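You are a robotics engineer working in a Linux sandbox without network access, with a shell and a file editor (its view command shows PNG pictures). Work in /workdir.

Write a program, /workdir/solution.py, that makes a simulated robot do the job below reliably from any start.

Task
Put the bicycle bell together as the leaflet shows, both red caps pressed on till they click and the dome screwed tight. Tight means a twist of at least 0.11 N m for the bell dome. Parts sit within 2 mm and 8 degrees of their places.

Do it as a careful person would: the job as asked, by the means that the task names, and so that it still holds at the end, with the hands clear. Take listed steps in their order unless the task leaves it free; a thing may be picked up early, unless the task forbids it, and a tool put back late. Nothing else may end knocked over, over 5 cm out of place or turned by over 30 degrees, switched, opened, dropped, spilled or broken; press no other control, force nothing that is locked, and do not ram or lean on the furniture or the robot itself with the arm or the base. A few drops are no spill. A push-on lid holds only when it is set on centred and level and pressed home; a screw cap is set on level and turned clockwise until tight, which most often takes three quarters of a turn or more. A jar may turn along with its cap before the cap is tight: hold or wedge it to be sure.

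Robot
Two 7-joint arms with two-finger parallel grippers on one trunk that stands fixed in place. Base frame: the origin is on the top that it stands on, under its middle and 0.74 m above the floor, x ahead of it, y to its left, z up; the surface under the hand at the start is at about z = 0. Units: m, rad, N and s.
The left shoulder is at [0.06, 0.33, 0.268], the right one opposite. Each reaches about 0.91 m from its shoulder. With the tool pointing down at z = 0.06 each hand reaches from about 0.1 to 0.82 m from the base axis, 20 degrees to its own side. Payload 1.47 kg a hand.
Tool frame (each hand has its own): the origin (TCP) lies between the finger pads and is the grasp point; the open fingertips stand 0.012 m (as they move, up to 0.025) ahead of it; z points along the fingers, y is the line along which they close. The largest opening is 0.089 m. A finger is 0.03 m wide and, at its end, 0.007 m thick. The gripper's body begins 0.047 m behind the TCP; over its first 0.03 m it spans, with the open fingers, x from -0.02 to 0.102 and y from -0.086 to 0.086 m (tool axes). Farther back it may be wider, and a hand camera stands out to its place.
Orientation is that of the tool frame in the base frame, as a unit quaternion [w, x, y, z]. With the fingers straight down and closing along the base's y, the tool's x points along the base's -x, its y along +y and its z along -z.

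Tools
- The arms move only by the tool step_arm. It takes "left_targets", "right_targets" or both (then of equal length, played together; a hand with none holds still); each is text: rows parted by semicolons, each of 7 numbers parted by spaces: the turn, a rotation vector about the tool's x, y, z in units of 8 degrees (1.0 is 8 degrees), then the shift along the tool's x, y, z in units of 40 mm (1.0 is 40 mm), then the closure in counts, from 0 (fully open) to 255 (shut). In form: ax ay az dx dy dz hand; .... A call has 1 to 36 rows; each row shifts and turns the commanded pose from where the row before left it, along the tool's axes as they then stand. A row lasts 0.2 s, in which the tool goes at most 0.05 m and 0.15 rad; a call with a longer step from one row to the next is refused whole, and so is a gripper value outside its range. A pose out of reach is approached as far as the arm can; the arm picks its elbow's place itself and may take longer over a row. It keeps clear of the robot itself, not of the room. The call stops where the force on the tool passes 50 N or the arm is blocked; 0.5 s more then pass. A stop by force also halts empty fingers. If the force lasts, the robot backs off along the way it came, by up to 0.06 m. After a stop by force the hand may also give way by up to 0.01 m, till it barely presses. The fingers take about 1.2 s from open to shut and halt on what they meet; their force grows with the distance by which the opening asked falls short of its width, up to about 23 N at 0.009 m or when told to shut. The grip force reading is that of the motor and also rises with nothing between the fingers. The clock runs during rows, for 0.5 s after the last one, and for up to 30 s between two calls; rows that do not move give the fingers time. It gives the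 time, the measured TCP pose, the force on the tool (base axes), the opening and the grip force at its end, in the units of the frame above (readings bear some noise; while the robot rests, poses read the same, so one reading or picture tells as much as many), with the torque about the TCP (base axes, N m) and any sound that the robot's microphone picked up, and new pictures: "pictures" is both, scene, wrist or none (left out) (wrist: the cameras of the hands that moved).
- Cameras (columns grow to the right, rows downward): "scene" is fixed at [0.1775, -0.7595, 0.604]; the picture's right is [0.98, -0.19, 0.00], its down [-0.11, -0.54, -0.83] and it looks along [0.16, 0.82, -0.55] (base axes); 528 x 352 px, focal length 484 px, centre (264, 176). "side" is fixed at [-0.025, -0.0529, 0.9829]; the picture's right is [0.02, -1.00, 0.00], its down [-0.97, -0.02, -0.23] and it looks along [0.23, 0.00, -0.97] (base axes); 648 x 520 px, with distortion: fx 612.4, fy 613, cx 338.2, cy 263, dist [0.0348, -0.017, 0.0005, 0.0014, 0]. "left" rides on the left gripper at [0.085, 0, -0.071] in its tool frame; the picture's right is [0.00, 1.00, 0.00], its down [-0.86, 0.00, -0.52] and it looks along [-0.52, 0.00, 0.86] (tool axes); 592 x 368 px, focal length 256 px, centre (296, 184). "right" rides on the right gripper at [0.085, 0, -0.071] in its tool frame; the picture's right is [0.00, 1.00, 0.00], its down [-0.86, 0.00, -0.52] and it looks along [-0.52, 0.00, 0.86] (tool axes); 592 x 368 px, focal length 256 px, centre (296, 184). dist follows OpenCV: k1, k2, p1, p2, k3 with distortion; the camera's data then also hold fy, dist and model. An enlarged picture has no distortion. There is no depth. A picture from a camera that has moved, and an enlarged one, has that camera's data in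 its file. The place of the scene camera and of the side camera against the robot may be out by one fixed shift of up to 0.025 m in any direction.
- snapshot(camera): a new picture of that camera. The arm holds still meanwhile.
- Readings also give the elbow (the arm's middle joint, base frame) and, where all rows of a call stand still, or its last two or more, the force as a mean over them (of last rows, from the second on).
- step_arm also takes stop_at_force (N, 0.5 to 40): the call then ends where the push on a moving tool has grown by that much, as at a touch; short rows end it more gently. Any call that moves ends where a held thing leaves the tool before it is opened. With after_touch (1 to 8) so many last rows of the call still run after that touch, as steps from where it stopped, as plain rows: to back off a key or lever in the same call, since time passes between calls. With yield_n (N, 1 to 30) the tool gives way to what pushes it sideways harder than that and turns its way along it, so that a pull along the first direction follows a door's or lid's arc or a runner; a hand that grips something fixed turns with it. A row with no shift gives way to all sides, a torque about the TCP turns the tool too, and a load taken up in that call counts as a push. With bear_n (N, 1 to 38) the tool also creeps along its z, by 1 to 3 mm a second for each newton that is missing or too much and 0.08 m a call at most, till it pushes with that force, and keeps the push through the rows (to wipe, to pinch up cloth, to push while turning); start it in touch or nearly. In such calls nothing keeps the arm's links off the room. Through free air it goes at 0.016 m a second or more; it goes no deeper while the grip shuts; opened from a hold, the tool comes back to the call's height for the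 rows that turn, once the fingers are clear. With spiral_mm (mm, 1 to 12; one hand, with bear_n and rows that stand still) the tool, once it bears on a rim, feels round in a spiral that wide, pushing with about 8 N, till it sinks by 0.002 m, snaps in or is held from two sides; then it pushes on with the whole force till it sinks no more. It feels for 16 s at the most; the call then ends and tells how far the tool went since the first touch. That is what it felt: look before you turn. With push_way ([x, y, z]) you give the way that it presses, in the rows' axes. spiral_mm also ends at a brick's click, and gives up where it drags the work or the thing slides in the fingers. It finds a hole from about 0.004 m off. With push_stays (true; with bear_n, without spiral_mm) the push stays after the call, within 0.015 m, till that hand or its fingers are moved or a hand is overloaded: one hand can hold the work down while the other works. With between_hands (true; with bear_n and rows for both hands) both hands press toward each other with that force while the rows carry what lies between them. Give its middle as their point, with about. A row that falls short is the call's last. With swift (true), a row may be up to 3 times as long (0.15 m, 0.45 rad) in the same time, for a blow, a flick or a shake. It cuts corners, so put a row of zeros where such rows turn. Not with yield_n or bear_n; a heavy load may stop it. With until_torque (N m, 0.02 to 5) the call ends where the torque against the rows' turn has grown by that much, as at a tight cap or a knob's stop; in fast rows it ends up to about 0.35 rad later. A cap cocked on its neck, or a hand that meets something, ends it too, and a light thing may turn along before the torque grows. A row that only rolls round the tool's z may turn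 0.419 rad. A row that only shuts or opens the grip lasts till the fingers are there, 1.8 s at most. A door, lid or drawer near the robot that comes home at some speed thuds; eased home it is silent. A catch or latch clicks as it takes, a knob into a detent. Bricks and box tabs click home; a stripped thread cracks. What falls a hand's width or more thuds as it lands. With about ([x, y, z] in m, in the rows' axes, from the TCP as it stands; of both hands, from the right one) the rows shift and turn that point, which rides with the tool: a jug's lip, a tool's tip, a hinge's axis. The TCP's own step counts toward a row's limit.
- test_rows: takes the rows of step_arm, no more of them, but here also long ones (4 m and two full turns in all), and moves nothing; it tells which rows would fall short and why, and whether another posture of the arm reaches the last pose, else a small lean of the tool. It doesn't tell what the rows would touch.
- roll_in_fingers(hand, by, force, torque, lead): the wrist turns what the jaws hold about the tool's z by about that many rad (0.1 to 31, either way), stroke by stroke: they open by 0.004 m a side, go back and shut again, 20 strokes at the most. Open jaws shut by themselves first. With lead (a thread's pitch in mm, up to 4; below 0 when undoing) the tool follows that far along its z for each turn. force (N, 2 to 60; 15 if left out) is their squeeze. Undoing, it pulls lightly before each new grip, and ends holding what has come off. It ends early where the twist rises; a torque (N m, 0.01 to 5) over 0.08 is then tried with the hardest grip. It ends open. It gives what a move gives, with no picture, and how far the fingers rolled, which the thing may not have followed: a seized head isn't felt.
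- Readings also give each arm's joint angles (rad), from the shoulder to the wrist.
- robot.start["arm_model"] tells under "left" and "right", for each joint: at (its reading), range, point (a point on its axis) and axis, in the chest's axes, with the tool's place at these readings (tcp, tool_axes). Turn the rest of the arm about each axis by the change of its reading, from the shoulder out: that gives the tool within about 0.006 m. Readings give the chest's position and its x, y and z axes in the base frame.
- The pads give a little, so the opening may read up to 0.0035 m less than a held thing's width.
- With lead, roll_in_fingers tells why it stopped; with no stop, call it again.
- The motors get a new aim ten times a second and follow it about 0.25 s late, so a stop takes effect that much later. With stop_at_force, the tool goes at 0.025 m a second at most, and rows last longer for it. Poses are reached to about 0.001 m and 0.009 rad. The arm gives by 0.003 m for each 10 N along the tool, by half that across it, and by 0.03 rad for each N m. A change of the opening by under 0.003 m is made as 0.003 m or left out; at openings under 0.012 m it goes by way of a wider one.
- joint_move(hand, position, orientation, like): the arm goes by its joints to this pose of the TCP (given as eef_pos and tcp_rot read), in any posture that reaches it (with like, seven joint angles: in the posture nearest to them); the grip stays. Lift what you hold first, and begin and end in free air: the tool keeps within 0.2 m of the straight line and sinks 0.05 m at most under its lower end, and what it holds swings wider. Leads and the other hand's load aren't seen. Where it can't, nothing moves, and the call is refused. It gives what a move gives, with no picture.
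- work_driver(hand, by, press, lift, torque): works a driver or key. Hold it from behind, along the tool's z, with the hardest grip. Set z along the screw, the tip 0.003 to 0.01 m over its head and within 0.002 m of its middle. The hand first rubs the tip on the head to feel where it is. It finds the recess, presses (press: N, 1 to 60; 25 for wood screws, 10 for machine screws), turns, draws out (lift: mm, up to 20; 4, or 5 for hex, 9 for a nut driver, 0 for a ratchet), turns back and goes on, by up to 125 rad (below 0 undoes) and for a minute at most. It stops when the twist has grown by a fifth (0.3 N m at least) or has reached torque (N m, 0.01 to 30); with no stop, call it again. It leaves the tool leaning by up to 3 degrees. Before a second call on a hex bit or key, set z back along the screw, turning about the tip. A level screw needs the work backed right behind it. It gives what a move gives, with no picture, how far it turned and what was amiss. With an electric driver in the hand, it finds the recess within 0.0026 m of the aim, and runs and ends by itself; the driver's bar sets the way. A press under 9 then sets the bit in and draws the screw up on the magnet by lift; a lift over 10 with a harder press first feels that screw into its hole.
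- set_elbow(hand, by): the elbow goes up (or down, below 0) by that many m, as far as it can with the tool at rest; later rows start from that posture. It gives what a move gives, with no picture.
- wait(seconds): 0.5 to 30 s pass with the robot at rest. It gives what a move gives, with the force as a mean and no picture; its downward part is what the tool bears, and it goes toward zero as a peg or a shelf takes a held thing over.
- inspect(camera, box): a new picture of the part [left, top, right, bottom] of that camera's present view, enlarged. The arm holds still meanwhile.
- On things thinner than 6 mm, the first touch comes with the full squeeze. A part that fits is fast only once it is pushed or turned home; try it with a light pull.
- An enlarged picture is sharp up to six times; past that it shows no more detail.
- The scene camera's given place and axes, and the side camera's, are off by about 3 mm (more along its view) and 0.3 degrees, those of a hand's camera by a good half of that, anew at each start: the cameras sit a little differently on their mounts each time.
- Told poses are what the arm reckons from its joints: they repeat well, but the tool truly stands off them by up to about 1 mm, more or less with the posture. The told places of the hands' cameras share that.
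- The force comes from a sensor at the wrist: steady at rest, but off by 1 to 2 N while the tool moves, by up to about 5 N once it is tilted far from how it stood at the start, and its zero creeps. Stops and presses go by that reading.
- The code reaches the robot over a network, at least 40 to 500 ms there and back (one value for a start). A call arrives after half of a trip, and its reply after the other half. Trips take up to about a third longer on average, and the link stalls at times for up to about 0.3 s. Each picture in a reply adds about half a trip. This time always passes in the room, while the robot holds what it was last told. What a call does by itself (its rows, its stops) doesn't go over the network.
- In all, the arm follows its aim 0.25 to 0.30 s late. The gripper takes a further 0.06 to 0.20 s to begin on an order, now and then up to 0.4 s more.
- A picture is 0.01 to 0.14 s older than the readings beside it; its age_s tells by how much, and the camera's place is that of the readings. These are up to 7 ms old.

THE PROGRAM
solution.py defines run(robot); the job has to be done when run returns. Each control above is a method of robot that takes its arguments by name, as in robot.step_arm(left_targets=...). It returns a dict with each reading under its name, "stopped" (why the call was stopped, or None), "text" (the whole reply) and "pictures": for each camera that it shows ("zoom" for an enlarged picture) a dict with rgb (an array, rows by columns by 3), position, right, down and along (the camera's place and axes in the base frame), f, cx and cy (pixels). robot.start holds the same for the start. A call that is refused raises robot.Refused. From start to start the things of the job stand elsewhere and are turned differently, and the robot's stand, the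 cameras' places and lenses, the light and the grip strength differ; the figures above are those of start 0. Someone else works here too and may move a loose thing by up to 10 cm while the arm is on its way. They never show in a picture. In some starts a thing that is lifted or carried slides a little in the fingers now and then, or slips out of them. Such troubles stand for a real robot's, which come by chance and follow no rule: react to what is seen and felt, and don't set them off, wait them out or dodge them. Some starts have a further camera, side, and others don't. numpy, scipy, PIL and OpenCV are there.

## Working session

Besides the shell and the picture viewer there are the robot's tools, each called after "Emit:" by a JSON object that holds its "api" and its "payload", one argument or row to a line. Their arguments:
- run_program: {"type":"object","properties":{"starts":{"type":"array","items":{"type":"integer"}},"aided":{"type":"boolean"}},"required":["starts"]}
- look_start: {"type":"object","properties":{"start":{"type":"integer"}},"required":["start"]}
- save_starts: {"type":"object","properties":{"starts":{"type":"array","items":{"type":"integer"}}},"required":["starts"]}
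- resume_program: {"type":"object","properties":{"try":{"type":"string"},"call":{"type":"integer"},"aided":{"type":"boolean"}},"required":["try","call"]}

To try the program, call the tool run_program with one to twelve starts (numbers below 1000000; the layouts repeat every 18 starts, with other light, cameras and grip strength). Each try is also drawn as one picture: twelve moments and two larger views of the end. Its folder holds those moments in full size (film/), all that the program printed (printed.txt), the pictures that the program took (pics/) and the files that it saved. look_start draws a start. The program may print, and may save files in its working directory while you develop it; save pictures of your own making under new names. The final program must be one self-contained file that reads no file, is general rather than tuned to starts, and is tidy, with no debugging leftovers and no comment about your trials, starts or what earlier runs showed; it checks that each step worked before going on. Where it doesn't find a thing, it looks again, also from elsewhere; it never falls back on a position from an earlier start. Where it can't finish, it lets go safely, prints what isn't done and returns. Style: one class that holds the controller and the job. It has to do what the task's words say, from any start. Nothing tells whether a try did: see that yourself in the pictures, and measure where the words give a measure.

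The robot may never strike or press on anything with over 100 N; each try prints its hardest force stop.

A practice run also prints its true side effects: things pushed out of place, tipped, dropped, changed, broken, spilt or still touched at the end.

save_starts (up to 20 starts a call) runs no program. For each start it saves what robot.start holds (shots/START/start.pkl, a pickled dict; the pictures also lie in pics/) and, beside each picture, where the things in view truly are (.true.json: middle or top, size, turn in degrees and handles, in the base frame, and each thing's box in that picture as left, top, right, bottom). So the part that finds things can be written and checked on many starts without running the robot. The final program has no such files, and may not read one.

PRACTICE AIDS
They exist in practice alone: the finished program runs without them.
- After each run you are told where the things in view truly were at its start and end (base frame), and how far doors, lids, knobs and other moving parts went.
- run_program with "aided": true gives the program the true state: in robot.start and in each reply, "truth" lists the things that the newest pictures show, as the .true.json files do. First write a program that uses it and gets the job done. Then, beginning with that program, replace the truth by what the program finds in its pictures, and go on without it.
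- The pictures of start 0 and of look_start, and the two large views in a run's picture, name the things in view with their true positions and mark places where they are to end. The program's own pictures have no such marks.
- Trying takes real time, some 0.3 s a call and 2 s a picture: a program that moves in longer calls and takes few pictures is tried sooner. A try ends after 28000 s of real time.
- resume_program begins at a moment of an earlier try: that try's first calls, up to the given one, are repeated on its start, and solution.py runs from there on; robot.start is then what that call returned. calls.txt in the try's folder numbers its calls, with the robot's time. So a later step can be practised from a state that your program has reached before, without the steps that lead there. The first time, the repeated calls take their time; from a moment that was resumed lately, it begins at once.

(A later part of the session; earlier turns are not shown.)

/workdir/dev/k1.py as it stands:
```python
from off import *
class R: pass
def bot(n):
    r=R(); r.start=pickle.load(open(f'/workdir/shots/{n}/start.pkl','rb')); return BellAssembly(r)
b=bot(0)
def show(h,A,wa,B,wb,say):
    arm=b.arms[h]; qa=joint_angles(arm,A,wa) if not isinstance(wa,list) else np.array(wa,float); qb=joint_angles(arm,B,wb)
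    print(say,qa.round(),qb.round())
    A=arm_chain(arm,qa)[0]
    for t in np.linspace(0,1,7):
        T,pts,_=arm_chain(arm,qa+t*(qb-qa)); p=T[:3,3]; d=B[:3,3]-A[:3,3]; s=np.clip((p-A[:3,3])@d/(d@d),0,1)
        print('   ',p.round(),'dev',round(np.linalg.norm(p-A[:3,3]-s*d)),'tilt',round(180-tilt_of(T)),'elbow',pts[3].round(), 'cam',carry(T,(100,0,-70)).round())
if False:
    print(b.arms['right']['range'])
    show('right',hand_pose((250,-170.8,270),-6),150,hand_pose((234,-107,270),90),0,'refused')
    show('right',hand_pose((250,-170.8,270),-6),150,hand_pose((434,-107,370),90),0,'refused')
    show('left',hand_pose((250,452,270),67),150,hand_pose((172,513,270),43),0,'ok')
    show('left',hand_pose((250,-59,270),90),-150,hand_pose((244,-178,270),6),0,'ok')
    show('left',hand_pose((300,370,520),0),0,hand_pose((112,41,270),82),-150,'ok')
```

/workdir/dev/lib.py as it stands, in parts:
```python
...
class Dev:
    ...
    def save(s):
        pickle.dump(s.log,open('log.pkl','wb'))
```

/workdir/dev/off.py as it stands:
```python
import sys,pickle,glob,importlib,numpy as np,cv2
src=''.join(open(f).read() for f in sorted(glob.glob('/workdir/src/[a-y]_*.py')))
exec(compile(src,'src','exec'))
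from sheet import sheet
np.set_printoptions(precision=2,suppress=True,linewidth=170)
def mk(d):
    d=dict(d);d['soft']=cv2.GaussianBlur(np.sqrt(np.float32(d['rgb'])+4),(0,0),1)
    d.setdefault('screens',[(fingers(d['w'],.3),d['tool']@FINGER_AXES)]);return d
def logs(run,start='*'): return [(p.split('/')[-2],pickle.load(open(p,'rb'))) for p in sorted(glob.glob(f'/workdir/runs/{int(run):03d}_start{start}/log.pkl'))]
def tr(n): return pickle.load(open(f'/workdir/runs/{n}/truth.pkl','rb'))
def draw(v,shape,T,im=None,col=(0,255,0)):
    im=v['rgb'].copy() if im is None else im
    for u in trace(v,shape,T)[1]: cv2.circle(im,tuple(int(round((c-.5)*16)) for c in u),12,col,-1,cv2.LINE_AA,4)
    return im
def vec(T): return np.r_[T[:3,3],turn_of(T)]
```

```bash
cd /workdir; cat src/b_vis.py src/b_wsee.py src/b_xkin.py
```

```text
# ---------------------------------------------------------------------------------- fitting
# A view holds a picture ("rgb", and smoothed as "soft"), its lens ("f", "centre"), the poses of
# the "camera" and the "tool", and the "screens": (shape, pose) pairs that stand in the way.


def project(view, points):
    local = carry(inverse(view["camera"]), points)
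    return view["centre"] + view["f"] * local[..., :2] / local[..., 2:]


def ground(view, pixels, z):
    """Where the rays through these pixels meet the level plane at height z."""
    flat = (np.asarray(pixels, float) - view["centre"]) / view["f"]
    rays = np.concatenate([flat, np.ones_like(flat[..., :1])], -1) @ view["camera"][:3, :3].T
    eye = view["camera"][:3, 3]
    return eye + rays * (z - eye[2]) / np.minimum(rays[..., 2:], -1e-3)


def slide(view, where, other, axis):
    """The pose slid along its ray from the camera until it is level with the other along this axis."""
    ray = where[:3, 3] - view["camera"][:3, 3]
    return shift(*ray * ((other - where)[:3, 3] @ axis) / (ray @ axis)) @ where


def crisp(view):
    """The view with soft reflections taken out, for the mirror-bright dome."""
    return {**view, "soft": 2 * (view["soft"] - cv2.GaussianBlur(view["soft"], (0, 0), 2))}


def screened(view, points):
    covered = np.zeros(len(points), bool)
    for shape, where in view["screens"]:
        covered |= hidden(shape, carry(inverse(where), points), carry(inverse(where), view["camera"][:3, 3]))
    return covered


def trace(view, shape, where, whole=False):
    """The shape's visible edge points, their pixels and normals, and how many it could show."""
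    eye = view["camera"][:3, 3]
    edges = outline(shape, carry(inverse(where), eye))
    points = carry(where, edges[:, :3])
    pixels = project(view, points)
    tangents = project(view, carry(where, edges[:, :3] + 0.1 * edges[:, 3:])) - pixels
    normals = tangents[:, ::-1] * [-1, 1] / (np.linalg.norm(tangents, axis=1)[:, None] + 1e-9)
    facing = ~hidden(shape, edges[:, :3], carry(inverse(where), eye))
    framed = ((pixels > 4) & (pixels < np.array(view["rgb"].shape[1::-1]) - 4)).all(1)
    seen = facing & (framed | whole) & ~screened(view, points)
    return points[seen], pixels[seen], normals[seen], facing.sum()


def nearest_edges(view, pixels, normals, span):
    """How far along each normal the nearest clear edge lies, and its contrast."""
    steps = np.arange(-span - 1, span + 1.01, 0.5)
    spots = pixels[:, None] + steps[:, None] * normals[:, None] - 0.5
    across = normals[:, None, ::-1] * [-1, 1]
    profile = sum(cv2.remap(view["soft"], np.float32(spots + side * across), None, cv2.INTER_LINEAR,
                            borderMode=cv2.BORDER_REPLICATE) for side in (-1.5, 0, 1.5)) / 3
    slope = np.linalg.norm(profile[:, 2:] - profile[:, :-2], axis=2)
    peak = (slope[:, 1:-1] >= slope[:, :-2]) & (slope[:, 1:-1] >= slope[:, 2:])
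    merit = np.minimum(slope[:, 1:-1], 0.5) * peak * np.exp(-0.5 * (steps[2:-2] / (0.6 * span)) ** 2)
    rows, best = np.arange(len(pixels)), merit.argmax(1)
    before, top, after = (slope[rows, best + k] for k in range(3))
    offsets = steps[best + 2] + 0.25 * (before - after) / np.minimum(before - 2 * top + after, -1e-6)
    return offsets, np.where(merit.max(1) > 0, top, 0)


def fit(views, shape, guess, slack, start=None, spans=(8, 6, 4, 3, 2.5, 2.5)):
    """Refines a pose against the edges in all views. `slack` is how far it may be from `guess`,
    along and about its own axes. Returns it with the share of its edges that every view shows."""
    where, share = guess if start is None else start, 0.0
    stiffness = np.diag(1 / np.array(slack, float) ** 2)
    for span in spans:
        rates, offsets, weights, share = [], [], [], 1.0
        for view in views:
            points, pixels, normals, total = trace(view, view.get("shape", shape), where)
            if len(points) < 10:
                return where, 0.0
            offset, contrast = nearest_edges(view, pixels, normals, span)
            local = carry(inverse(view["camera"]), points)
            pull = np.column_stack([normals, -(normals * local[:, :2]).sum(1) / local[:, 2]])
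            pull = (pull * view["f"] / local[:, 2:]) @ view["camera"][:3, :3].T @ where[:3, :3]
            rates.append(np.hstack([pull, np.radians(np.cross(carry(inverse(where), points), pull))]))
            offsets.append(offset * (contrast > 0))
            weights.append(np.clip(contrast / 0.4 - 0.2, 0, 1) * min(4, 150 / len(points)))
            share = min(share, np.sum((contrast > 0.16) & (np.abs(offset) < 1.3)) / max(len(points), total / 2))
        rates, offsets, weights = np.vstack(rates), np.concatenate(offsets), np.concatenate(weights)
        gap = inverse(where) @ guess
        gap, step = np.r_[gap[:3, 3], turn_of(gap)], np.zeros(6)
        for _ in range(5):
            trust = weights / (1 + ((offsets - rates @ step) / (span / 3.5)) ** 2)
            step = np.linalg.solve(rates.T * trust @ rates + stiffness, rates.T * trust @ offsets + stiffness @ gap)
        where = where @ pose(step[:3], step[3:])
    return where, share


def search(view, shape, guesses, radius, keep=3):
    """Slides each guess over the picture, by up to `radius`, and returns the best placings."""
    small = cv2.resize(view["soft"], None, fx=0.5, fy=0.5, interpolation=cv2.INTER_AREA)
    gx, gy = (cv2.Sobel(small, cv2.CV_32F, *order) / 8 for order in ((1, 0), (0, 1)))
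    power = (gx * gx + gy * gy).sum(2) + 0.06
    field = np.dstack([(gx * gx - gy * gy).sum(2) / power, 2 * (gx * gy).sum(2) / power])
    field = cv2.GaussianBlur(field, (0, 0), 0.8)
    found = []
    for guess in guesses:
        points, pixels, normals, _ = trace(view, shape, guess, whole=True)
        if len(points) < 10:
            continue
        depth = carry(inverse(view["camera"]), points)[:, 2].mean()
        reach = int(radius * view["f"] / depth / 2) + 1
        size = 2 * reach + 1
        padded = np.pad(field, ((size, size), (size, size), (0, 0)))
        score = np.zeros((size, size), np.float32)
        for (u, v), (nx, ny) in zip((pixels // 2).astype(int) + reach + 1, normals):
            if 0 <= u <= padded.shape[1] - size and 0 <= v <= padded.shape[0] - size:
                score += padded[v:v + size, u:u + size] @ np.float32([nx * nx - ny * ny, 2 * nx * ny])
        v, u = np.unravel_index(score.argmax(), score.shape)
        move = view["camera"][:3, :3] @ [u - reach, v - reach, 0] * 2 * depth / view["f"]
        found.append((score.max() / len(points) ** 0.7, shift(*move) @ guess))
    return [where for _, where in sorted(found, key=lambda entry: -entry[0])[:keep]]


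def sight(view, shape, guesses, radius, slack):
    """The best fit in one view, from guesses that may be up to `radius` off."""
    fits = [fit([view], shape, start, slack) for start in search(view, shape, guesses, radius)]
    return max(fits, key=lambda result: result[1], default=(guesses[0], 0.0))


def cross_sight(views, shape, guesses, radius, slack):
    """The fit in the second of two views, slid along its ray to where the first view's ray crosses."""
    (first, first_share), (where, share) = (sight(view, shape, guesses, radius, slack) for view in views)
    rays = np.array([fitted[:3, 3] - view["camera"][:3, 3] for fitted, view in zip((first, where), views)])
    rays /= np.linalg.norm(rays, axis=1)[:, None]
    gap = (first - where)[:3, 3]
    slides = np.linalg.solve(rays @ rays.T + 0.003 * np.eye(2), rays @ gap)
    if first_share < 0.5 or np.linalg.norm(gap - slides @ rays) > 1.5:
        return where, min(share, first_share, 0.4)
    return shift(*slides[1] * rays[1]) @ where, share


def support(view, shape, where):
    """The share of a shape's edges that a view shows, in the direction in which it shows fewest."""
    _, pixels, normals, _ = trace(view, shape, where)
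    offset, contrast = nearest_edges(view, pixels, normals, 2.5)
    weights = (normals @ np.array([spin(angle)[:2, 0] for angle in range(0, 180, 15)]).T) ** 4
    return np.min(((contrast > 0.16) & (np.abs(offset) < 1.3)) @ weights / weights.sum(0))


def can_rest(where, points):
    """Whether a thing with these points could lie so on a level top: no small tilt lowers its middle."""
    points = points - (points.min(0) + points.max(0)) / 2
    lying = shift(*-where[:3, 3]) @ where
    tilted = [pose(turn=14 * spin(angle)[:3, 0]) @ lying for angle in range(0, 360, 45)]
    return all(lowest(other, points) < lowest(lying, points) + 0.3 for other in tilted)


def fullest(views, shape, starts, slack, least):
    """The distinct good fits from these starts, first those that explain most of the views and can rest."""
    def merit(result):
        where, share = result
        shown = sum(len(trace(view, shape, where)[0]) for view in views)
        return share ** 3 * shown * (1 + can_rest(where, skin(shape)))

    fits = [fit(views, shape, start, slack, spans=(12, 9, 6, 4, 3, 2.5, 2.5)) for start in starts]
    distinct = []
    for where, share in sorted(fits, key=merit, reverse=True):
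        if (share > least and all(np.abs(where - other)[:3, :3].max() > 0.2 for other in distinct)
                and min(support(view, shape, where) for view in views) > 0.35):
            distinct.append(where)
    return distinct


# ---------------------------------------------------------------------------------- colours
GRID = 1.5


def ramp(values, low, high):
    return np.clip((values - low) / (high - low), 0, 1)


def colours(view, table):
    """How much each pixel looks like each kind of thing, given the table top's colour."""
    red, green, blue = np.moveaxis(np.log((cv2.GaussianBlur(np.float32(view["rgb"]), (0, 0), 0.6) + 4) / table), 2, 0)
    warm, cool = red - green, blue - green
    grey = ramp(cool, 0.08, 0.18) * ramp(warm, -0.42, -0.32)
    return {"stand": ramp(-warm, 0.33, 0.45), "paper": grey * ramp(green, -0.1, 0.1),
            "lever": ramp(cv2.medianBlur(np.uint8(np.clip(60 * green + 150, 0, 255)), 41) / 60 - 2.5 - green, 0.4, 0.8)
            * ramp(warm, -0.33, -0.25), "gear": grey * ramp(green, 0.15, 0.4),
            "rotor": ramp(-cool, 0.28, 0.45), "ring": ramp(-cool, 0.06, 0.16) * ramp(-warm, -0.1, 0),
            "cap": ramp(warm, 0.15, 0.35), "dome": grey * ramp(green, -0.7, -0.3)}


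def plan_view(view, image, z):
    """The image laid flat on the plane at height z, and the place of each of its cells."""
    xs, ys = np.arange(-20, 620, GRID), view["camera"][1, 3] + np.arange(-450, 450, GRID)
    cells = np.stack([*np.meshgrid(xs, ys, indexing="ij"), np.full((len(xs), len(ys)), z)], -1)
    pixels = np.float32(project(view, cells) - 0.5)
    pixels[carry(inverse(view["camera"]), cells)[..., 2] < 20] = -9
    return cv2.remap(np.float32(image), pixels, None, cv2.INTER_LINEAR), cells


def patches(view, likeness, z, inner, outer):
    """Places where the likeness fills a disc of the inner radius and ends within the outer, with their scores."""
    flat, cells = plan_view(view, likeness, z)
    steps = GRID * np.arange(-int((outer + 8) / GRID), int((outer + 8) / GRID) + 1)
    radius = np.hypot(*np.meshgrid(steps, steps))
    core, rim = radius <= inner, (radius >= outer) & (radius <= outer + 8)
    score = cv2.filter2D(flat, -1, np.float32(core / core.sum() - 1.5 * rim / rim.sum()))
    found = []
    while score.max() > 0.05 and len(found) < 40:
        best = np.unravel_index(score.argmax(), score.shape)
        found.append((score[best], cells[best]))
        score[np.linalg.norm(cells - cells[best], axis=2) < outer] = 0
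    return found


def paper_edge(view, likeness):
    """Points along the near, lower edges of the leaflets that stand on the table."""
    flat, cells = plan_view(view, likeness, 0)
    solid = cv2.morphologyEx(np.uint8(flat > 0.5), cv2.MORPH_CLOSE, np.ones((3, 3), np.uint8))
    count, labels, stats, _ = cv2.connectedComponentsWithStats(solid)
    far = stats[:, cv2.CC_STAT_TOP] * GRID > 300
    sheets = (far & (stats[:, cv2.CC_STAT_AREA] * GRID ** 2 > 5000))[labels]
    columns = np.flatnonzero(sheets.any(0))[::4]
    return cells[sheets.argmax(0)[columns], columns, :2]


def bare_table(view, table):
    """Places round which the table top is seen to be clear."""
    flat, cells = plan_view(view, cv2.GaussianBlur(np.float32(view["rgb"]), (0, 0), 1.5), 0)
    flat = np.log((flat + 4) / table)
    plain = np.abs(flat - flat[..., 1:2]).max(2) < 0.15
    plain &= np.abs(flat - cv2.GaussianBlur(flat, (0, 0), 7))[..., 1] < 0.13
    clear = cv2.distanceTransform(np.uint8(np.pad(plain, 1)), cv2.DIST_L2, 3)[1:-1, 1:-1] * GRID > 55
    return cells[::14, ::14][clear[::14, ::14], :2]


def table_ends(view):
    """How far to either side the table top is seen to go on, judged by its colour under the hand."""
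    flat, cells = plan_view(view, cv2.GaussianBlur(np.float32(view["rgb"]), (0, 0), 1.5), 0)
    flat, ys = flat[(cells[:, 0, 0] > 60) & (cells[:, 0, 0] < 400)], cells[0, :, 1]
    hue = np.log((flat[..., ::2] + 4) / (flat[..., 1:2] + 4))
    usual = np.median(hue[:, np.abs(ys - ys.mean()) < 150].reshape(-1, 2), 0)
    ys = ys[(np.abs(hue - usual).max(2) < 0.1).mean(0) > 0.25]
    return [ys.min(), ys.max()] if len(ys) else []


# ---------------------------------------------------------------------------------- arm and hand
HANDS = ("left", "right")
SIDE = {"left": 1, "right": -1}
WRISTS = (0, 150, -150)
OPEN = 88.9


def arm_chain(arm, angles):
    """The tool's pose at these joint angles, and a point and the axis of every joint."""
    link, points, axes = shift(*arm["chest"]), [], []
    for point, axis, change in zip(arm["point"], arm["axis"], angles - arm["at"]):
        points.append(carry(link, point))
        axes.append(link[:3, :3] @ axis)
        joint = np.eye(4)
        joint[:3, :3] = cv2.Rodrigues(axis * np.radians(change))[0]
        joint[:3, 3] = point - joint[:3, :3] @ point
        link = link @ joint
    return link @ arm["tool"], np.array(points), np.array(axes)


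def joint_angles(arm, goal, wrist):
    """Joint angles that reach the goal with the forearm rolled by `wrist`, or None.
    Unrolled, the wrist lies between shoulder and hand; rolled over, the hand gets nearer the base."""
    x, y = goal[:2, 3] - arm["point"][0, :2]
    bearing, sense = np.degrees(np.arctan2(y, x)), np.sign(arm["axis"][0, 2])
    twist = sense * (bearing - yaw_of(goal))
    angles = np.array([sense * bearing, -20, 0, 130, 0, 70, twist], float)
    if wrist:
        angles += [0.4 * wrist, -10, -0.4 * wrist, 20, wrist, -120, 180]
    free = [0, 1, 2, 3, 5, 6]
    for _ in range(40):
        tool, points, axes = arm_chain(arm, angles)
        error = np.r_[goal[:3, 3] - tool[:3, 3], 4 * turn_of(goal @ inverse(tool))]
        if np.linalg.norm(error) < 0.3:
            angles[[0, 2, 6]] = wrap(angles[[0, 2, 6]])
            return angles if np.all((angles > arm["range"][:, 0]) & (angles < arm["range"][:, 1])) else None
        rates = np.hstack([np.radians(np.cross(axes, tool[:3, 3] - points)), 4 * axes])[free]
        step = np.linalg.solve(rates @ rates.T + 0.02 * np.eye(6), rates @ error)
        angles[free] += step / max(1, np.abs(step).max() / 20)
    return None


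def strain(arm, angles):
    """How awkward a posture is for its joints."""
    margins = np.minimum(angles - arm["range"][:, 0], arm["range"][:, 1] - angles)
    nearness = np.clip(1 - margins / [30, 20, 20, 8, 10, 10, 45], 0, 1)
    stretch = max(0, angles[1] - 40) + max(0, abs(angles[2]) - 70)
    return 4 * np.sum(nearness ** 2) + stretch / 10 + abs(angles[6]) / 300 + 0.5 * bool(angles[4])


def lifted(tool, height):
    """The tool's pose raised as steeply as its fingers can slide off what lies between them."""
    return shift(*height * unit(np.array([0, 0, 1]) - tool[2, 1] * tool[:3, 1])) @ tool


def lowest(where, points):
    return carry(where, points)[:, 2].min()


@cache
def hand_cloud(width):
    """Points on the underside of fingers, gripper body and camera, in the tool frame."""
    def sheet(x0, x1, y0, y1, z):
        xs, ys = np.linspace(x0, x1, int((x1 - x0) / 8) + 2), np.linspace(y0, y1, int((y1 - y0) / 8) + 2)
        return [(x, side * y, z) for x in xs for y in ys for side in (1, -1)]
    tip, inner = tip_reach(width), width / 2
    return np.array(sheet(-16, 16, inner, inner + 7, tip) + sheet(-13, 13, inner, inner + 7, tip)
                    + sheet(-8, 8, inner, inner + 13, tip - 8) + sheet(-20, 20, inner, inner + 28, tip - 40)
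                    + sheet(-22, 22, 0, inner + 42, -47) + sheet(20, 104, 0, 18, -50) + sheet(-55, 40, 0, 50, -75))
```

```bash
cd /workdir; sed -n 1,5p runs/034_start509/calls.txt | cut -c1-200; grep -n "joint_move\|step_arm" runs/034_start509/calls.txt | sed -n 25,50p | cut -c1-170; echo; cat dev/dbg.py; cat dev/mk2.sh; cat dev/rec.py | head -40
```

```text
1 1.5 s step_arm
2 5.9 s joint_move
3 6.2 s snapshot
4 7.9 s step_arm
5 11.4 s joint_move
48:48 61.1 s step_arm
50:50 63.1 s step_arm
52:52 64.9 s step_arm
54:54 66.7 s step_arm
56:56 68.4 s step_arm
57:57 70.8 s joint_move
58:58 71.9 s step_arm
59:59 74.2 s joint_move
63:63 93.2 s step_arm
66:66 96.4 s step_arm
71:71 130.2 s step_arm
74:74 133.3 s step_arm
78:78 151.5 s step_arm
81:81 154.9 s step_arm
83:83 156.7 s step_arm
84:84 159.2 s joint_move
88:88 176.9 s step_arm
91:91 180.7 s step_arm
95:95 199.8 s step_arm
99:99 219.0 s step_arm
102:102 222.6 s step_arm
105:105 241.0 s step_arm
106:106 243.7 s joint_move
110:110 277.0 s step_arm
111:111 281.2 s joint_move
115:115 299.7 s step_arm


# ======================= development only
import re, pickle, os, sys, traceback, time
np.set_printoptions(precision=2, suppress=True, linewidth=200)
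LOG = []; DEPTH = [0]; BOT = [None]; _out = open('trace.txt', 'w')
def P(*a): print(*a, file=_out, flush=True)
def vec(T): return np.r_[T[:3, 3], turn_of(T)]
def _name(shape):
    return next((k for k, v in KINDS.items() if v.shape is shape), 'fingers' if shape is None else 'other')
def _wrapfit(f, multi):
    def g(views, shape, *a, **k):
        DEPTH[0] += 1
        try: r = f(views, shape, *a, **k)
        finally: DEPTH[0] -= 1
        if DEPTH[0] == 0:
            vs = views if multi else [views]
            guess = a[0] if f.__name__ == 'fit' else a[0][0]
            P(f'   {f.__name__} {_name(shape)} v{[v["id"] for v in vs]} at', r[0][:3, 3], 'yaw %.1f tilt %.1f q %.2f' % (yaw_of(r[0]), tilt_of(r[0]), r[1]), 'd', vec(inverse(guess) @ r[0]))
            for v in vs:
                LOG[v['id']]['fits'].append((_name(shape), r[0], r[1], np.float32(trace(v, v.get('shape', shape), r[0])[1]), [(_name(s), T) for s, T in v['screens']]))
        return r
    return g
fit = _wrapfit(fit, True); sight = _wrapfit(sight, False); cross_sight = _wrapfit(cross_sight, True)
class Dbg(BellAssembly):
    def look(self, at=None, size=None):
        v = super().look(at, size); v['id'] = len(LOG)
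        LOG.append({**{k: v[k] for k in ('rgb', 'f', 'centre', 'camera', 'tool')}, 'w': self.width(), 'hand': self.hand, 'mount': self.mount[self.hand], 'fits': [], 'name': sys._getframe(1).f_code.co_name})
        return v
    def _say(self, what, goal, ok):
        h = self.hand; s = self.state
        t = s['text']; snd = ' '.join(l for l in t.split('\n') if not any(l.startswith(p) for p in ('time_s', 'left_', 'right_', 'chest', 'head')) and l.strip())
        P(f"{s['time_s']:.0f} {what} {h[0]}", goal[:3, 3].round(1), '%.0f' % yaw_of(goal), 'err', (inverse(goal) @ self.tool())[:3, 3].round(1), 'F', (self.force() @ goal[:3, :3]).round(1), 'Tz %.2f w %.1f' % (s[h + '_torque'][2], self.width()),
          *([np.degrees(s[h + '_joint angles']).round().astype(int)] if what == 'swing' or not ok else []), '' if ok else 'FAIL', re.sub(r'(left|right) joints allow.*?\]|stops so far: \d+, the hardest at \d+ N$', '', snd.strip()).replace('the force on the tool changed by as much as was asked', 'touch').replace("; the commanded pose now lies on the row's line, as far along as the tool got", '')[:500])
    def move(self, *goals, **k):
        if getattr(self, 'pending', None) is not None and self.held and self.held.plan.direct and not getattr(self, 'watch', None) and k.get('pace') == 20:
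            self.pending -= 1
            if self.pending < 0:
                self.pending = None; self.drops -= 1; self.force_drag = RNG.random() < FORCE_DRAG; path = self.path(goals, 20); path = path[1:1 + int(RNG.integers(1, len(path)))]
                self.move(*path, pace=21); name, self.held, self.last_seen = self.held.name, None, self.tool()[:3, 3]
                self.move(width=self.width() + 8); P('DROPPED', name, self.tool()[:3, 3].round()); raise Hitch('test drop')
        if getattr(self, 'watch', None) and not goals and 'width' in k:
            n, w = self.watch; T = self.tool() @ w; P('RELEASE', n, T[:3, 3].round(), 'lean', round(180 - tilt_of(self.tool())), 'tilt', round(tilt_of(T)), 'fall', round(lowest(T, SKINS[n])))
        g = goals[-1] if goals else self.aim[self.hand]
        ok = super().move(*goals, **k); self._say('spiral' if 'spiral_mm' in k else 'move', g, ok); return ok
    def joint_move(self, *route):
        t = self.state['time_s']; WHY[0] = 'own'; ok = super().joint_move(*route); goal = arm_chain(self.arms[self.hand], route[-1])[0]
        if t != self.state['time_s']: self._say('swing', goal, ok)
        if not ok: P('   refused', self.hand, goal[:3, 3].round(), round(yaw_of(goal)), route[-1].round(), len(route), WHY[0])
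        return ok
    def call(self, control, **a):
        r = super().call(control, **a)
        if 'heard' in r['text'] and control not in ('step_arm', 'joint_move'): P('   HEARD in', control, [l for l in r['text'].splitlines() if 'heard' in l])
        return r
    def in_reach(self, *goals):
        ok = super().in_reach(*goals)
        if not ok: P('   no reach', self.hand, self.wrist(), goals[-1][:3, 3].round(), round(yaw_of(goals[-1])))
        return ok
    def plans(self, name, *a):
        t = time.process_time(); r = super().plans(name, *a)
        P('   plans', len(r), '%.1fs' % (time.process_time() - t), [(round(float(p.cost), 1), p.hand[0], p.wrist, p.turn, round(tilt_of(p.grip)) - 180) for p in sorted(r, key=lambda p: p.cost)[:3]]); return r
    def approach(self, name, where, seat):
        import copy
        LOG[-1]['state'] = copy.deepcopy({'args': (name, where, seat), **{k: getattr(self, k) for k in ('known', 'table', 'paper', 'bare', 'pins', 'boards', 'fitted', 'hand', 'setbacks')}})
        for k in ('pins', 'boards'): LOG[-1]['state'][k] = [tuple(p) for p in LOG[-1]['state'][k]]
        return super().approach(name, where, seat)
    def relays(self, name, where):
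        t = time.process_time(); r = super().relays(name, where)
        P('   relays', len(r), '%.1fs' % (time.process_time() - t), [(round(float(p.cost), 1), p.hand[0], p.wrist, p.width, 'lean', round(180 - tilt_of(where @ p.grip))) for p in sorted(r, key=lambda p: p.cost)[:2]]); return r
    def letdowns_at(self, place):
        if sys._getframe(1).f_code.co_name == 'approach' and getattr(self, 'force_drag', 0):
            self.force_drag = 0; return 2
        return super().letdowns_at(place)
    def seated(self, name, seat):
        r = super().seated(name, seat); P('SEATED', name, float(r)); return r
    def fitted_turn(self, name, view):
        r = super().fitted_turn(name, view)
        if sys._getframe(1).f_code.co_name == 'straighten': P('TURN', name, r)
        return r
    def drag(self, take):
        P('DRAG', take[:3, 3].round()); return super().drag(take)
    def examine(self, name, place):
        DEPTH[0] += 1; n = len(LOG)
        try: r = super().examine(name, place)
        finally: DEPTH[0] -= 1
        P('   EXAMINE', name, place.round(), f'v{n}-{len(LOG) - 1}', *(['none'] if r is None else [r[:3, 3], 'yaw %.0f tilt %.0f low %.1f' % (yaw_of(r), tilt_of(r), lowest(r, SKINS[name]))]))
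        if r is not None:
            for d in LOG[n:]:
                v = {**d, 'screens': [], 'soft': cv2.GaussianBlur(np.sqrt(np.float32(d['rgb']) + 4), (0, 0), 1)}
                d['fits'].append((name, r, 0, np.float32(trace(v, KINDS[name].shape, r)[1]), []))
        return r
    def set_down(self):
        n, w, p = self.held
        P('== SETDOWN', n, 'w', p.width); self.watch = (n, w)
        try: return super().set_down()
        finally: self.watch = None
    def persist(self, times, step, *a):
        if step.__name__ != 'fit_part': return super().persist(times, step, *a)
        self.drops = DROP.get(a[0], 0)
        if not self.drops: return super().persist(times, step, *a)
        ok = super().persist(4 + 6 * self.drops, step, *a)
        if a[0] == LAST and ok: raise DeadEnd('test over')
        return ok
    def pick(self, name, *a):
        self.pending = int(RNG.random() < NEAR) if self.drops > 0 else None
        P('== pick', name); return super().pick(name, *a)
    def place(self, name, *a):
        P('== place', name, vec(self.held.where)); return super().place(name, *a)
WHY = ['']
class Proxy:
    def __init__(self, r): self._r = r
    def __getattr__(self, k): return getattr(self._r, k)
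    def joint_move(self, **k):
        try: return self._r.joint_move(**k)
        except self._r.Refused as e:
            WHY[0] = str(e)[:150]; raise
DROP = {'lever': 1, 'gear': 2, 'rotor': 2}; LAST = 'rotor'; NEAR = 0.4; FORCE_DRAG = 0.3
def run(robot):
    global RNG
    RNG = np.random.default_rng(int(np.asarray(robot.start['pictures']['left']['rgb']).sum()))
    try:
        Dbg(Proxy(robot)).run()
    except Exception:
        P(traceback.format_exc()); print(traceback.format_exc().splitlines()[-1])
    pickle.dump(LOG, open('log.pkl', 'wb'))
_print = print
def print(*a, **k):
    if 'file' in k or not str(a[0]).startswith('Hitch'): _print(*a, **k)
    else: P('HITCH', a[0][7:-1])
#!/bin/bash
cd /workdir; cat src/[a-y]_*.py "$@" > solution.py
import sys,glob,re
for f in sorted(glob.glob(f'/workdir/runs/{int(sys.argv[1]):03d}_start*/trace.txt')):
    if len(sys.argv)>2 and f.split('start')[-1].split('/')[0] not in sys.argv[2:]: continue
    out=[]; miss=0
    for l in open(f).read().split('\n'):
        N=lambda s:','.join(str(round(float(x))) for x in s.split())
        if l.startswith('DROPPED'): out.append('\n  DROP '+l.split()[1]+' @'+N(l[l.index('[')+1:l.index(']')]))
        elif l.startswith('   EXAMINE'):
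            if l.endswith('none'): out.append('?')
            else:
                m=re.search(r' (v\d+)-\d+ \[(.*?)\] yaw \S+ tilt (\S+) low (\S+)',l); out.append(f'<{m.group(1)} {N(m.group(2))} t{m.group(3)} l{float(m.group(4)):.0f}>')
        elif l.startswith('DRAG'): out.append('drag')
        elif l.startswith('RELEASE'): out.append('rel('+'/'.join(l.split()[-5::2])+')')
        elif l.startswith('HITCH') and 'test' not in l: out.append('H:'+re.sub(r'the |lever |gear |rotor |ring |cap |dome ','',l[6:]+' ').strip().replace(' ','_')[:22])
        elif l.startswith('SEATED') and float(l.split()[-1])>.55: out.append('OK'+l.split()[1][0])
        elif 'Error' in l: out.append(l[:150])
    s=' '.join(out); s=re.sub(r'(\? ){2,}',lambda m:f'?x{len(m.group(0))//2} ',s+' ')
    s=re.sub(r'((?:<[^>]*> )?H:\S+ )((?:(?:<[^>]*> )?H:(?:no_hand|is_no)\S+ |\? |\?x\d+ ){3,})',lambda m:m.group(1)+f'...x{m.group(2).count("H:")} ',s)
    print(f.split('/')[-2][4:],s)
```

```bash
cd /workdir; for f in runs/02[4-7]_*/trace.txt runs/030_*/trace.txt runs/031_*/trace.txt; do if grep -q "left the tool" $f; then echo "== $f"; grep -n "left the tool" $f | cut -c1-130 | head -3; fi; done; cat runs/034_start500/calls.txt | sed -n 44,64p | tr '\n' ';'
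```

```text
== runs/031_start404/trace.txt
380:1138 move l [119.   32.3  31.2] 14 err [-0.4  0.7 -2.3] F [-0.   0.4 -1.1] Tz -0.02 w 0.0 [ -80  -41  127  133 -115  -65 -171]
44 58.4 s step_arm;45 60.1 s step_arm;46 62.0 s step_arm;47 64.3 s step_arm;48 64.7 s inspect;49 66.7 s step_arm;50 67.8 s step_arm;51 69.0 s step_arm;52 70.3 s step_arm;53 72.5 s joint_move;54 74.7 s joint_move;55 76.8 s joint_move;56 79.2 s joint_move;57 82.3 s joint_move;58 82.7 s snapshot;59 83.9 s inspect;60 99.7 s test_rows;61 102.2 s step_arm;62 102.6 s inspect;63 103.5 s inspect;64 119.4 s inspect;
```

```bash
cd /workdir; python3 dev/rec.py 32 | cut -c1-330; python3 dev/rec.py 33 | cut -c1-330
```

```text
start402 H:has_slipped_out_of_fin <v27 221,180,30 t1 l22> 
  DROP lever @193,23,181 ?x11 <v66 43,38,20 t91 l-0> H:is_no_longer_where_it_ ...x1 
start404 
  DROP lever @199,-60,180 ?x9 <v53 144,4,9 t1 l1> 
  DROP lever @204,-25,189 ?x8 <v81 49,57,3 t162 l1> H:is_not_in_fingers ...x3 <v185 50,59,3 t161 l1> rel(55/110/3) <v190 318,316,22 t91 l1> rel(40/59/3) <v195 331,376,9 t3 l1> OKl 
  DROP gear @222,96,85 <v209 176,31,1 t177 l1> H:has_slipped_out_of_fin <v214 180,33,1 t177 l1> H:has_slipped_out_of_fin <v219 178,29,1 t177 l1> H:fingers_cannot_get_rou <v224 178,29,1 t177 l1> H:has_slipped_out_of_fin <v229 175,25,1 t177 l1> rel(65/85/18) <v234 323,384,11 t32 l1> H:is_not_in_fingers <v239 325,377,11 t31 l1> 
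  DROP gear @271,351,144 ?x9 <v259 187,239,2 t174 l1> rel(65/90/13) <v264 319,419,1 t178 l1> H:is_not_in_fingers <v269 325,425,1 t177 l1> H:has_slipped_out_of_fin H:right_hand_cannot_get_ H:right_hand_cannot_get_ H:right_hand_cannot_get_ H:right_hand_cannot_get_ H:right_hand_cannot_get_ H:right_hand_cannot_get_ H:right_hand_cann
start405 
  DROP lever @246,186,132 <v26 232,107,5 t176 l0> rel(55/91/0) <v31 251,523,5 t90 l0> H:has_slipped_out_of_fin <v36 359,332,21 t91 l0> H:has_slipped_out_of_fin <v41 365,194,8 t2 l0> rel(0/1/0) ?x4 <v51 309,394,8 t2 l0> 
  DROP lever @296,411,96 <v57 309,409,8 t2 l0> OKl 
  DROP gear @238,18,148 <v75 305,-35,1 t176 l0> H:is_no_longer_where_it_ <v80 305,-35,1 t177 l0> H:fingers_cannot_get_rou <v85 305,-35,1 t176 l0> H:fingers_cannot_get_rou <v90 305,-35,1 t177 l0> H:fingers_cannot_get_rou ?x24 <v127 304,-36,1 t178 l0> ?x8 <v141 307,-32,10 t2 l0> ?x4 
start406 OKl OKg OKr 
  DROP ring @259,435,189 <v51 288,394,2 t1 l-1> OKr 
  DROP ring @281,258,128 <v65 286,258,24 t0 l21> OKr 
  DROP cap @260,247,145 <v79 180,219,4 t89 l-1> rel(40/19/17) <v84 356,677,5 t87 l-1> rel(40/17/13) <v89 359,579,4 t89 l-1> rel(40/56/4) <v94 349,590,-1 t179 l-1> rel(55/95/16) <v99 336,675,-1 t177 l-1> rel(55/96/21) <v104 363,666,4 t89 l-1> rel(40/43/12) <v109 361,583,6 t0 l-1> OKc 
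  DROP cap @235,420,173 OKc 
  DROP dome @356,330,133 <v138 360,337,8 t17 l-1> 
  DROP dome @382,417,145 <v144 288,238,10 t4 l8> OKd 
start407 OKl OKg OKr 
  DROP ring @236,-36,167 ?x2 <v66 219,-41,75 t30 l69> H:no_hand_can_get_at ...x8 
start408 OKl OKg OKr 
  DROP ring @151,-178,82 <v49 131,-174,11 t0 l8> OKr 
  DROP ring @154,-225,129 <v63 153,-227,27 t1 l24> OKr 
  DROP cap @88,-178,133 ?x8 <v96 39,-141,5 t87 l-0> rel(20/48/7) <v101 312,318,7 t1 l-0> OKc 
  DROP cap @190,-57,204 ?x4 <v132 178,66,6 t0 l-1> H:fingers_cannot_get_rou <v137 179,66,6 t1 l-1> H:fingers_cannot_get_rou <v142 179,66,6 t1 l-1> OKc 
  DROP dome @273,-148,137 <v164 355,-73,31 t126 l-1> H:is_not_in_fingers <v169 352,-79,30 t163 l-1> rel(65/70/0) <v174 354,341,39 t166 l8> H:is_no_longer_where_it_ <v179 355,247,30 t146 l-1> rel(20/97/6) <v184 332,335,39 t162 l8> H:is_not_in_fingers <v189 308,323,30 t162 l-1> rel(65/82/1) <v194 248,477,30 t177 l-1> H:no_hand_can
start409 OKl OKg OKr 
  DROP ring @251,290,144 <v51 244,287,11 t1 l8> OKr 
  DROP ring @190,455,200 <v66 100,251,2 t0 l-1> H:no_hand_can_get_at ...x3 <v80 100,252,2 t1 l-1> ? <v85 245,474,93 t51 l86> H:is_no_longer_where_it_ <v94 100,251,2 t0 l-1> ?x4 <v108 100,251,2 t1 l-1> ?x9 <v128 101,251,3 t2 l-1> ? <v131 219,464,68 t77 l60> H:no_hand_can_get_at <v138 100,251,2 t1 l-1> ? <v142 235,506,86 t34 l79> 
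start410 OKl H:has_slipped_out_of_fin ?x5 <v41 198,548,1 t177 l-0> rel(55/95/16) <v46 345,715,10 t32 l-0> H:is_not_in_fingers <v51 350,720,10 t3 l-0> OKg OKr 
  DROP ring @276,324,129 <v77 280,319,11 t1 l8> OKr 
  DROP ring @250,415,189 <v95 397,410,3 t2 l-1> OKr 
  DROP cap @220,294,129 <v109 223,299,15 t1 l8> OKc 
  DROP cap @235,275,126 <v125 236,268,26 t0 l19> OKc H:fingers_cannot_get_rou <v144 145,459,0 t2 l-0> 
  DROP dome @237,440,186 <v151 183,479,23 t53 l-0> H:is_no_longer_where_it_ ...x3 <v171 182,481,22 t51 l-0> <v173 272,504,6 t14 l-0> H:is_no_longer_where_it_ <v178 183,481,22 t50 l-0> <v180 246,475,29 t93 l-0> H:no_hand_can_get_at <v183 182,480,22 t51 l-0> <v185 248,479,28 t79 l-0> H:no_hand_can_get_at <v188 183,481,22 t50 l-0> 
  DROP dome @221,432,83 <v219 185,479,25 t62 l-0> ?x3 <v228 271,489,6 t13 l-0> H:is_no_longer_where_it_ <v234 183,480,22 t50 l-0> <v236 247,477,29 t87 l-0> H:no_hand_can_get_at <v239 182,481,21 t47 l-0> <v241 266,498,2 t5 l-0> H:is_no_longer_where_it_ 
start411 OKl OKg OKr 
  DROP ring @288,-95,110 <v48 288,-102,25 t0 l22> OKr 
  DROP ring @247,-167,136 <v64 254,-165,12 t1 l9> H:has_slipped_out_of_fin <v69 252,-171,12 t0 l9> OKr 
  DROP cap @238,-95,111 <v83 241,-102,28 t0 l21> OKc 
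  DROP cap @235,-159,111 <v99 222,-149,14 t89 l8> rel(55/20/17) <v104 296,394,5 t86 l-0> rel(55/16/19) <v109 260,487,0 t179 l-0> rel(65/86/19) <v114 317,369,5 t88 l-0> H:is_no_longer_where_it_ <v119 264,314,7 t1 l-0> OKc H:has_slipped_out_of_fin <v139 397,-41,0 t1 l-0> 
  DROP dome @236,40,181 <v146 247,102,23 t54 l-0> H:is_no_longer_where_it_ ...x5 <v167 245,76,28 t82 l-0> ? <v172 235,39,81 t4 l79> OKd 
start412 OKl OKg OKr 
  DROP ring @221,-26,187 ?x2 <v60 222,-38,90 t70 l82> H:is_no_longer_where_it_ ?x5 <v82 163,67,2 t0 l-1> OKr 
  DROP ring @190,-95,200 ?x10 <v124 195,-94,3 t3 l-1> H:no_hand_can_get_at ?x2 <v133 235,-43,87 t2 l84> ? <v138 235,-330,7 t64 l-1> H:is_no_longer_where_it_ ...x5 <v210 235,-44,87 t31 l80> ?x7 <v231 195,-94,3 t4 l-1> H:no_hand_can_get_at ?x2 <v240 240,-74,85 t43 l78> H:no_hand_can_get_at 
start413 OKl OKg OKr 
  DROP ring @275,-83,94 ?x2 <v59 238,53,84 t62 l76> H:no_hand_can_get_at ...x5 <v159 221,-90,15 t89 l8> rel(40/35/7) <v165 313,394,5 t20 l-1> H:is_no_longer_where_it_ <v170 313,394,4 t19 l-1> H:is_no_longer_where_it_ 
```

```bash
cd /workdir; for s in 024_start10 024_start13 024_start3 025_start12 027_start200 027_start203 027_start206 027_start217 027_start229 030_start206 030_start302 031_start402 031_start403 033_start410 033_start411; do f=runs/$s/trace.txt; [ -f $f ] || continue; n=$(grep -n "HITCH.*slipped\|Hitch.*slipped" $f | head -1 | cut -d: -f1); echo "== $s $n"; [ -n "$n" ] && head -$n $f | grep -v "^   " | tail -4 | cut -c1-52 | tr '\n' '|'; echo; done
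```

```text
== 024_start10 126
== place lever [   0.12   18.27   25.86 -126.57 -127|167 move l [236.5 542.3 190. ] 92 err [-0.6 -0.4  0.|172 swing l [330. 250. 290.] 180 err [-148.2 -137.2 |HITCH the lever has slipped out of the fingers|
== 024_start13 59
83 swing l [400.  300.  289.9] -180 err [-185.6   54|90 swing l [380.  30. 290.] 180 err [-137.9  -69.9 -|95 swing l [330. 250. 290.] 180 err [-148.3 -137.2 -|HITCH the lever has slipped out of the fingers|
== 024_start3 40
34 move r [259.7 102.7  71.7] 56 err [-0.4 -0.5  0. |36 move r [259.7 102.7  51.7] 56 err [-0.1 -0.2 -0.2|38 move r [259.7 102.7  51.7] 56 err [-0.  -0.3 -0.2|HITCH the lever has slipped out of the fingers|
== 025_start12 335
404 move r [ 170.  -209.7  190. ] 54 err [0.4 0.4 0.|407 swing r [294.5 -20.2 213. ] -90 err [0.2 0.3 0.3|408 move r [294.5 -20.2 213. ] -90 err [0.1 0.3 0.2]|HITCH the cap has slipped out of the fingers|
== 027_start200 41
48 move r [217.6 101.1  52.8] 72 err [-0.2  0.2 -0. |50 move r [217.6 101.1  52.8] 72 err [ 0.2 -0.2  0. |52 move r [217.6 101.1  72.8] 72 err [0.1 0.  0.1] F|HITCH the lever has slipped out of the fingers|
== 027_start203 74
72 move r [192.5  92.4  49. ] 169 err [-0.  -0.1 -0.|73 move r [192.4  92.4  49. ] 169 err [ 0.  -0.1  0.|75 move r [192.5  92.4  69. ] 169 err [ 0.2 -0.2 -0.|HITCH the gear has slipped out of the fingers|
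== 027_start206 83
97 move r [202.  -59.1 107.6] 79 err [ 0.5 -1.9 -6.1|99 move r [201.9 -59.1 117. ] 79 err [-0.4 -0.4  0.1|100 move r [204.7 -58.4 120.4] 79 err [-0.3 -0.4 -0.|HITCH the lever has slipped out of the fingers|
== 027_start217 46
58 move r [255. 140.  72.] 98 err [0.1 0.1 0.4] F [-|61 move r [263.7  71.8 146.4] 98 err [-0.1 -0.  -0.2|== place lever [  0.02  18.31  25.85 127.52 126.39  |HITCH the lever has slipped out of the fingers|
== 027_start229 43
58 move l [275.8 657.4  51.5] -81 err [-0.1 -0.4 -0.|60 move l [275.8 657.4  51.5] -81 err [-0.2 -0.  -0.|62 move l [275.8 657.4  71.5] -81 err [-0.2  0.   0.|HITCH the lever has slipped out of the fingers|
== 030_start206 130
153 move r [167.8 110.6  71.2] 75 err [-0.1 -0.4  0.|155 move r [150.   42.8 146.9] 75 err [ 0.1 -0.1  0.|== place rotor [ -0.2   -0.01  16.55 127.25 127.13  |HITCH the rotor has slipped out of the fingers|
== 030_start302 311
538 move l [143.7 460.   24.9] 159 err [  0.2   0.2 |540 move l [143.8 460.   24.9] 159 err [ -0.5   0.4 |542 move l [143.8 460.   24.9] 159 err [ -0.5   0.4 |HITCH the dome has slipped out of the fingers|
== 031_start402 138
382 move l [304.9 134.5  30.7] -179 err [0.4 0.4 0. |384 move l [305.  134.5  30.7] -179 err [ 0.5  0.5 -|385 move l [305.  134.5  30.7] -179 err [ 0.5  0.5 -|HITCH the lever has slipped out of the fingers|
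== 031_start403 210
634 move l [165.9 -24.6  30. ] 109 err [0.3 0.1 0.5]|635 move l [165.9 -24.6  30. ] 109 err [-0.6  0.1 -0|637 move l [165.9 -24.6  30. ] 109 err [-0.5  0.1 -0|HITCH the lever has slipped out of the fingers|
== 033_start410 78
99 move l [192.4 632.3  48.4] 150 err [ 0.3 -0.2 -0.|101 move l [192.4 632.3  48.4] 150 err [ 0.3 -0.2 -0|103 move l [192.4 632.3  68.4] 150 err [-0.  -0.   0|HITCH the gear has slipped out of the fingers|
== 033_start411 220
358 move l [ 259.3 -168.9   34.5] -42 err [ 0.3  0.7|359 move l [ 259.3 -168.9   34.5] -42 err [ 0.5  1. |361 move l [ 259.3 -168.9   34.5] -42 err [ 0.5  0.8|HITCH the ring has slipped out of the fingers|
```

```bash
cd /workdir; ls runs/034_start509/pics | grep png | tr '\n' ' ' | cut -c1-1200; grep -n "snapshot" runs/034_start509/calls.txt | tr '\n' ';'; sed -n 1,40p dev/st.py
```

```text
000_left.png 000_right.png 000_scene.png 000_side.png 004_right.png 008_left.png 011_zoom.png 014_zoom.png 017_left.png 018_zoom.png 019_zoom.png 021_zoom.png 022_zoom.png 023_zoom.png 024_zoom.png 025_zoom.png 026_zoom.png 027_zoom.png 028_zoom.png 030_zoom.png 035_zoom.png 037_zoom.png 042_zoom.png 044_zoom.png 052_zoom.png 059_zoom.png 062_zoom.png 064_zoom.png 066_zoom.png 073_left.png 074_zoom.png 078_zoom.png 081_zoom.png 083_zoom.png 084_zoom.png 089_zoom.png 092_zoom.png 093_zoom.png 097_zoom.png 100_zoom.png 104_left.png 105_zoom.png 109_zoom.png 112_zoom.png 113_zoom.png 117_zoom.png 118_zoom.png 122_zoom.png 125_zoom.png 126_zoom.png 130_left.png 131_zoom.png 132_zoom.png 137_left.png 138_zoom.png 142_zoom.png 143_zoom.png 144_zoom.png 146_zoom.png 150_left.png 151_zoom.png 152_zoom.png 154_zoom.png 155_zoom.png 159_zoom.png 163_zoom.png 164_zoom.png 166_left.png 167_zoom.png 168_zoom.png 170_zoom.png 171_zoom.png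 173_zoom.png 177_left.png 178_zoom.png 181_zoom.png 182_zoom.png 186_zoom.png 189_zoom.png 190_zoom.png 193_zoom.png 196_zoom.png 197_zoom.png 198_zoom.png 202_zoom.png 205_zoom.png 207_left.png 208_zoom.png 209_zoom.png 211_zoom.png 212_zoom.png 213_zoom.png 
3:3 6.2 s snapshot;6:6 11.9 s snapshot;14:14 21.2 s snapshot;60:60 74.5 s snapshot;85:85 159.4 s snapshot;107:107 244.0 s snapshot;112:112 281.5 s snapshot;122:122 339.5 s snapshot;135:135 427.0 s snapshot;143:143 510.8 s snapshot;171:171 609.8 s snapshot;from k1 import *
def states(run,start):
    L=logs(run,start)[0][1]; return L,[i for i,d in enumerate(L) if 'state' in d]
def restore(run,start,i,L=None):
    L=L or logs(run,start)[0][1]; s=L[i]['state']; b=bot(start%18)
    for k,v in s.items():
        if k in ('pins','boards'): v=[Post(*p) for p in v]
        if k!='args': setattr(b,k,v)
    return b,s['args']
def show(b,name,T,r,n=3):
    for p in sorted(r,key=lambda p:p.cost)[:n]:
        t=T@spin(p.turn)@p.grip; s=f'   {p.cost:.1f} {p.hand} {p.wrist} w{p.width} take {t[:3,3].round(1)} f{yaw_of(t):.0f} lean {np.degrees(np.arcsin(t[2,0])):.0f} gap {b.clearance(t,p.opening):.1f} part@tips {(carry(inverse(t),T[:3,3])-(0,0,tip_reach(p.width))).round(1)}'
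        if not p.direct and p.width:
            La=b.landings(name,p.grip,p.width); c,l,g=min(b.releases(p.hand,p.wrist),key=lambda r:r[0]+La[r[1]][0]); g=shift(z=La[l][1]-g[2,3])@g; e=g@inverse(p.grip)
            s+=f' | rel {g[:3,3].round()} f{yaw_of(g):.0f} lean {180-tilt_of(g):.0f} tilt {tilt_of(T):.0f}->{tilt_of(e):.0f} fall {lowest(e,SKINS[name]):.0f}'
        print(s)
```

```bash
cd /workdir; python3 - <<'E'
from PIL import Image
ims=[Image.open(f'runs/034_start509/pics/{n}_left.png') for n in ('073','104','130','137')]
W=Image.new('RGB',(1184,736))
for i,m in enumerate(ims): W.paste(m,((i%2)*592,(i//2)*368))
W.save('v/o509.png')
E
cat dev/k1.py
```

```text
from off import *
class R: pass
def bot(n):
    r=R(); r.start=pickle.load(open(f'/workdir/shots/{n}/start.pkl','rb')); return BellAssembly(r)
b=bot(0)
def show(h,A,wa,B,wb,say):
    arm=b.arms[h]; qa=joint_angles(arm,A,wa) if not isinstance(wa,list) else np.array(wa,float); qb=joint_angles(arm,B,wb)
    print(say,qa.round(),qb.round())
    A=arm_chain(arm,qa)[0]
    for t in np.linspace(0,1,7):
        T,pts,_=arm_chain(arm,qa+t*(qb-qa)); p=T[:3,3]; d=B[:3,3]-A[:3,3]; s=np.clip((p-A[:3,3])@d/(d@d),0,1)
        print('   ',p.round(),'dev',round(np.linalg.norm(p-A[:3,3]-s*d)),'tilt',round(180-tilt_of(T)),'elbow',pts[3].round(), 'cam',carry(T,(100,0,-70)).round())
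if False:
    print(b.arms['right']['range'])
    show('right',hand_pose((250,-170.8,270),-6),150,hand_pose((234,-107,270),90),0,'refused')
    show('right',hand_pose((250,-170.8,270),-6),150,hand_pose((434,-107,370),90),0,'refused')
    show('left',hand_pose((250,452,270),67),150,hand_pose((172,513,270),43),0,'ok')
    show('left',hand_pose((250,-59,270),90),-150,hand_pose((244,-178,270),6),0,'ok')
    show('left',hand_pose((300,370,520),0),0,hand_pose((112,41,270),82),-150,'ok')
```

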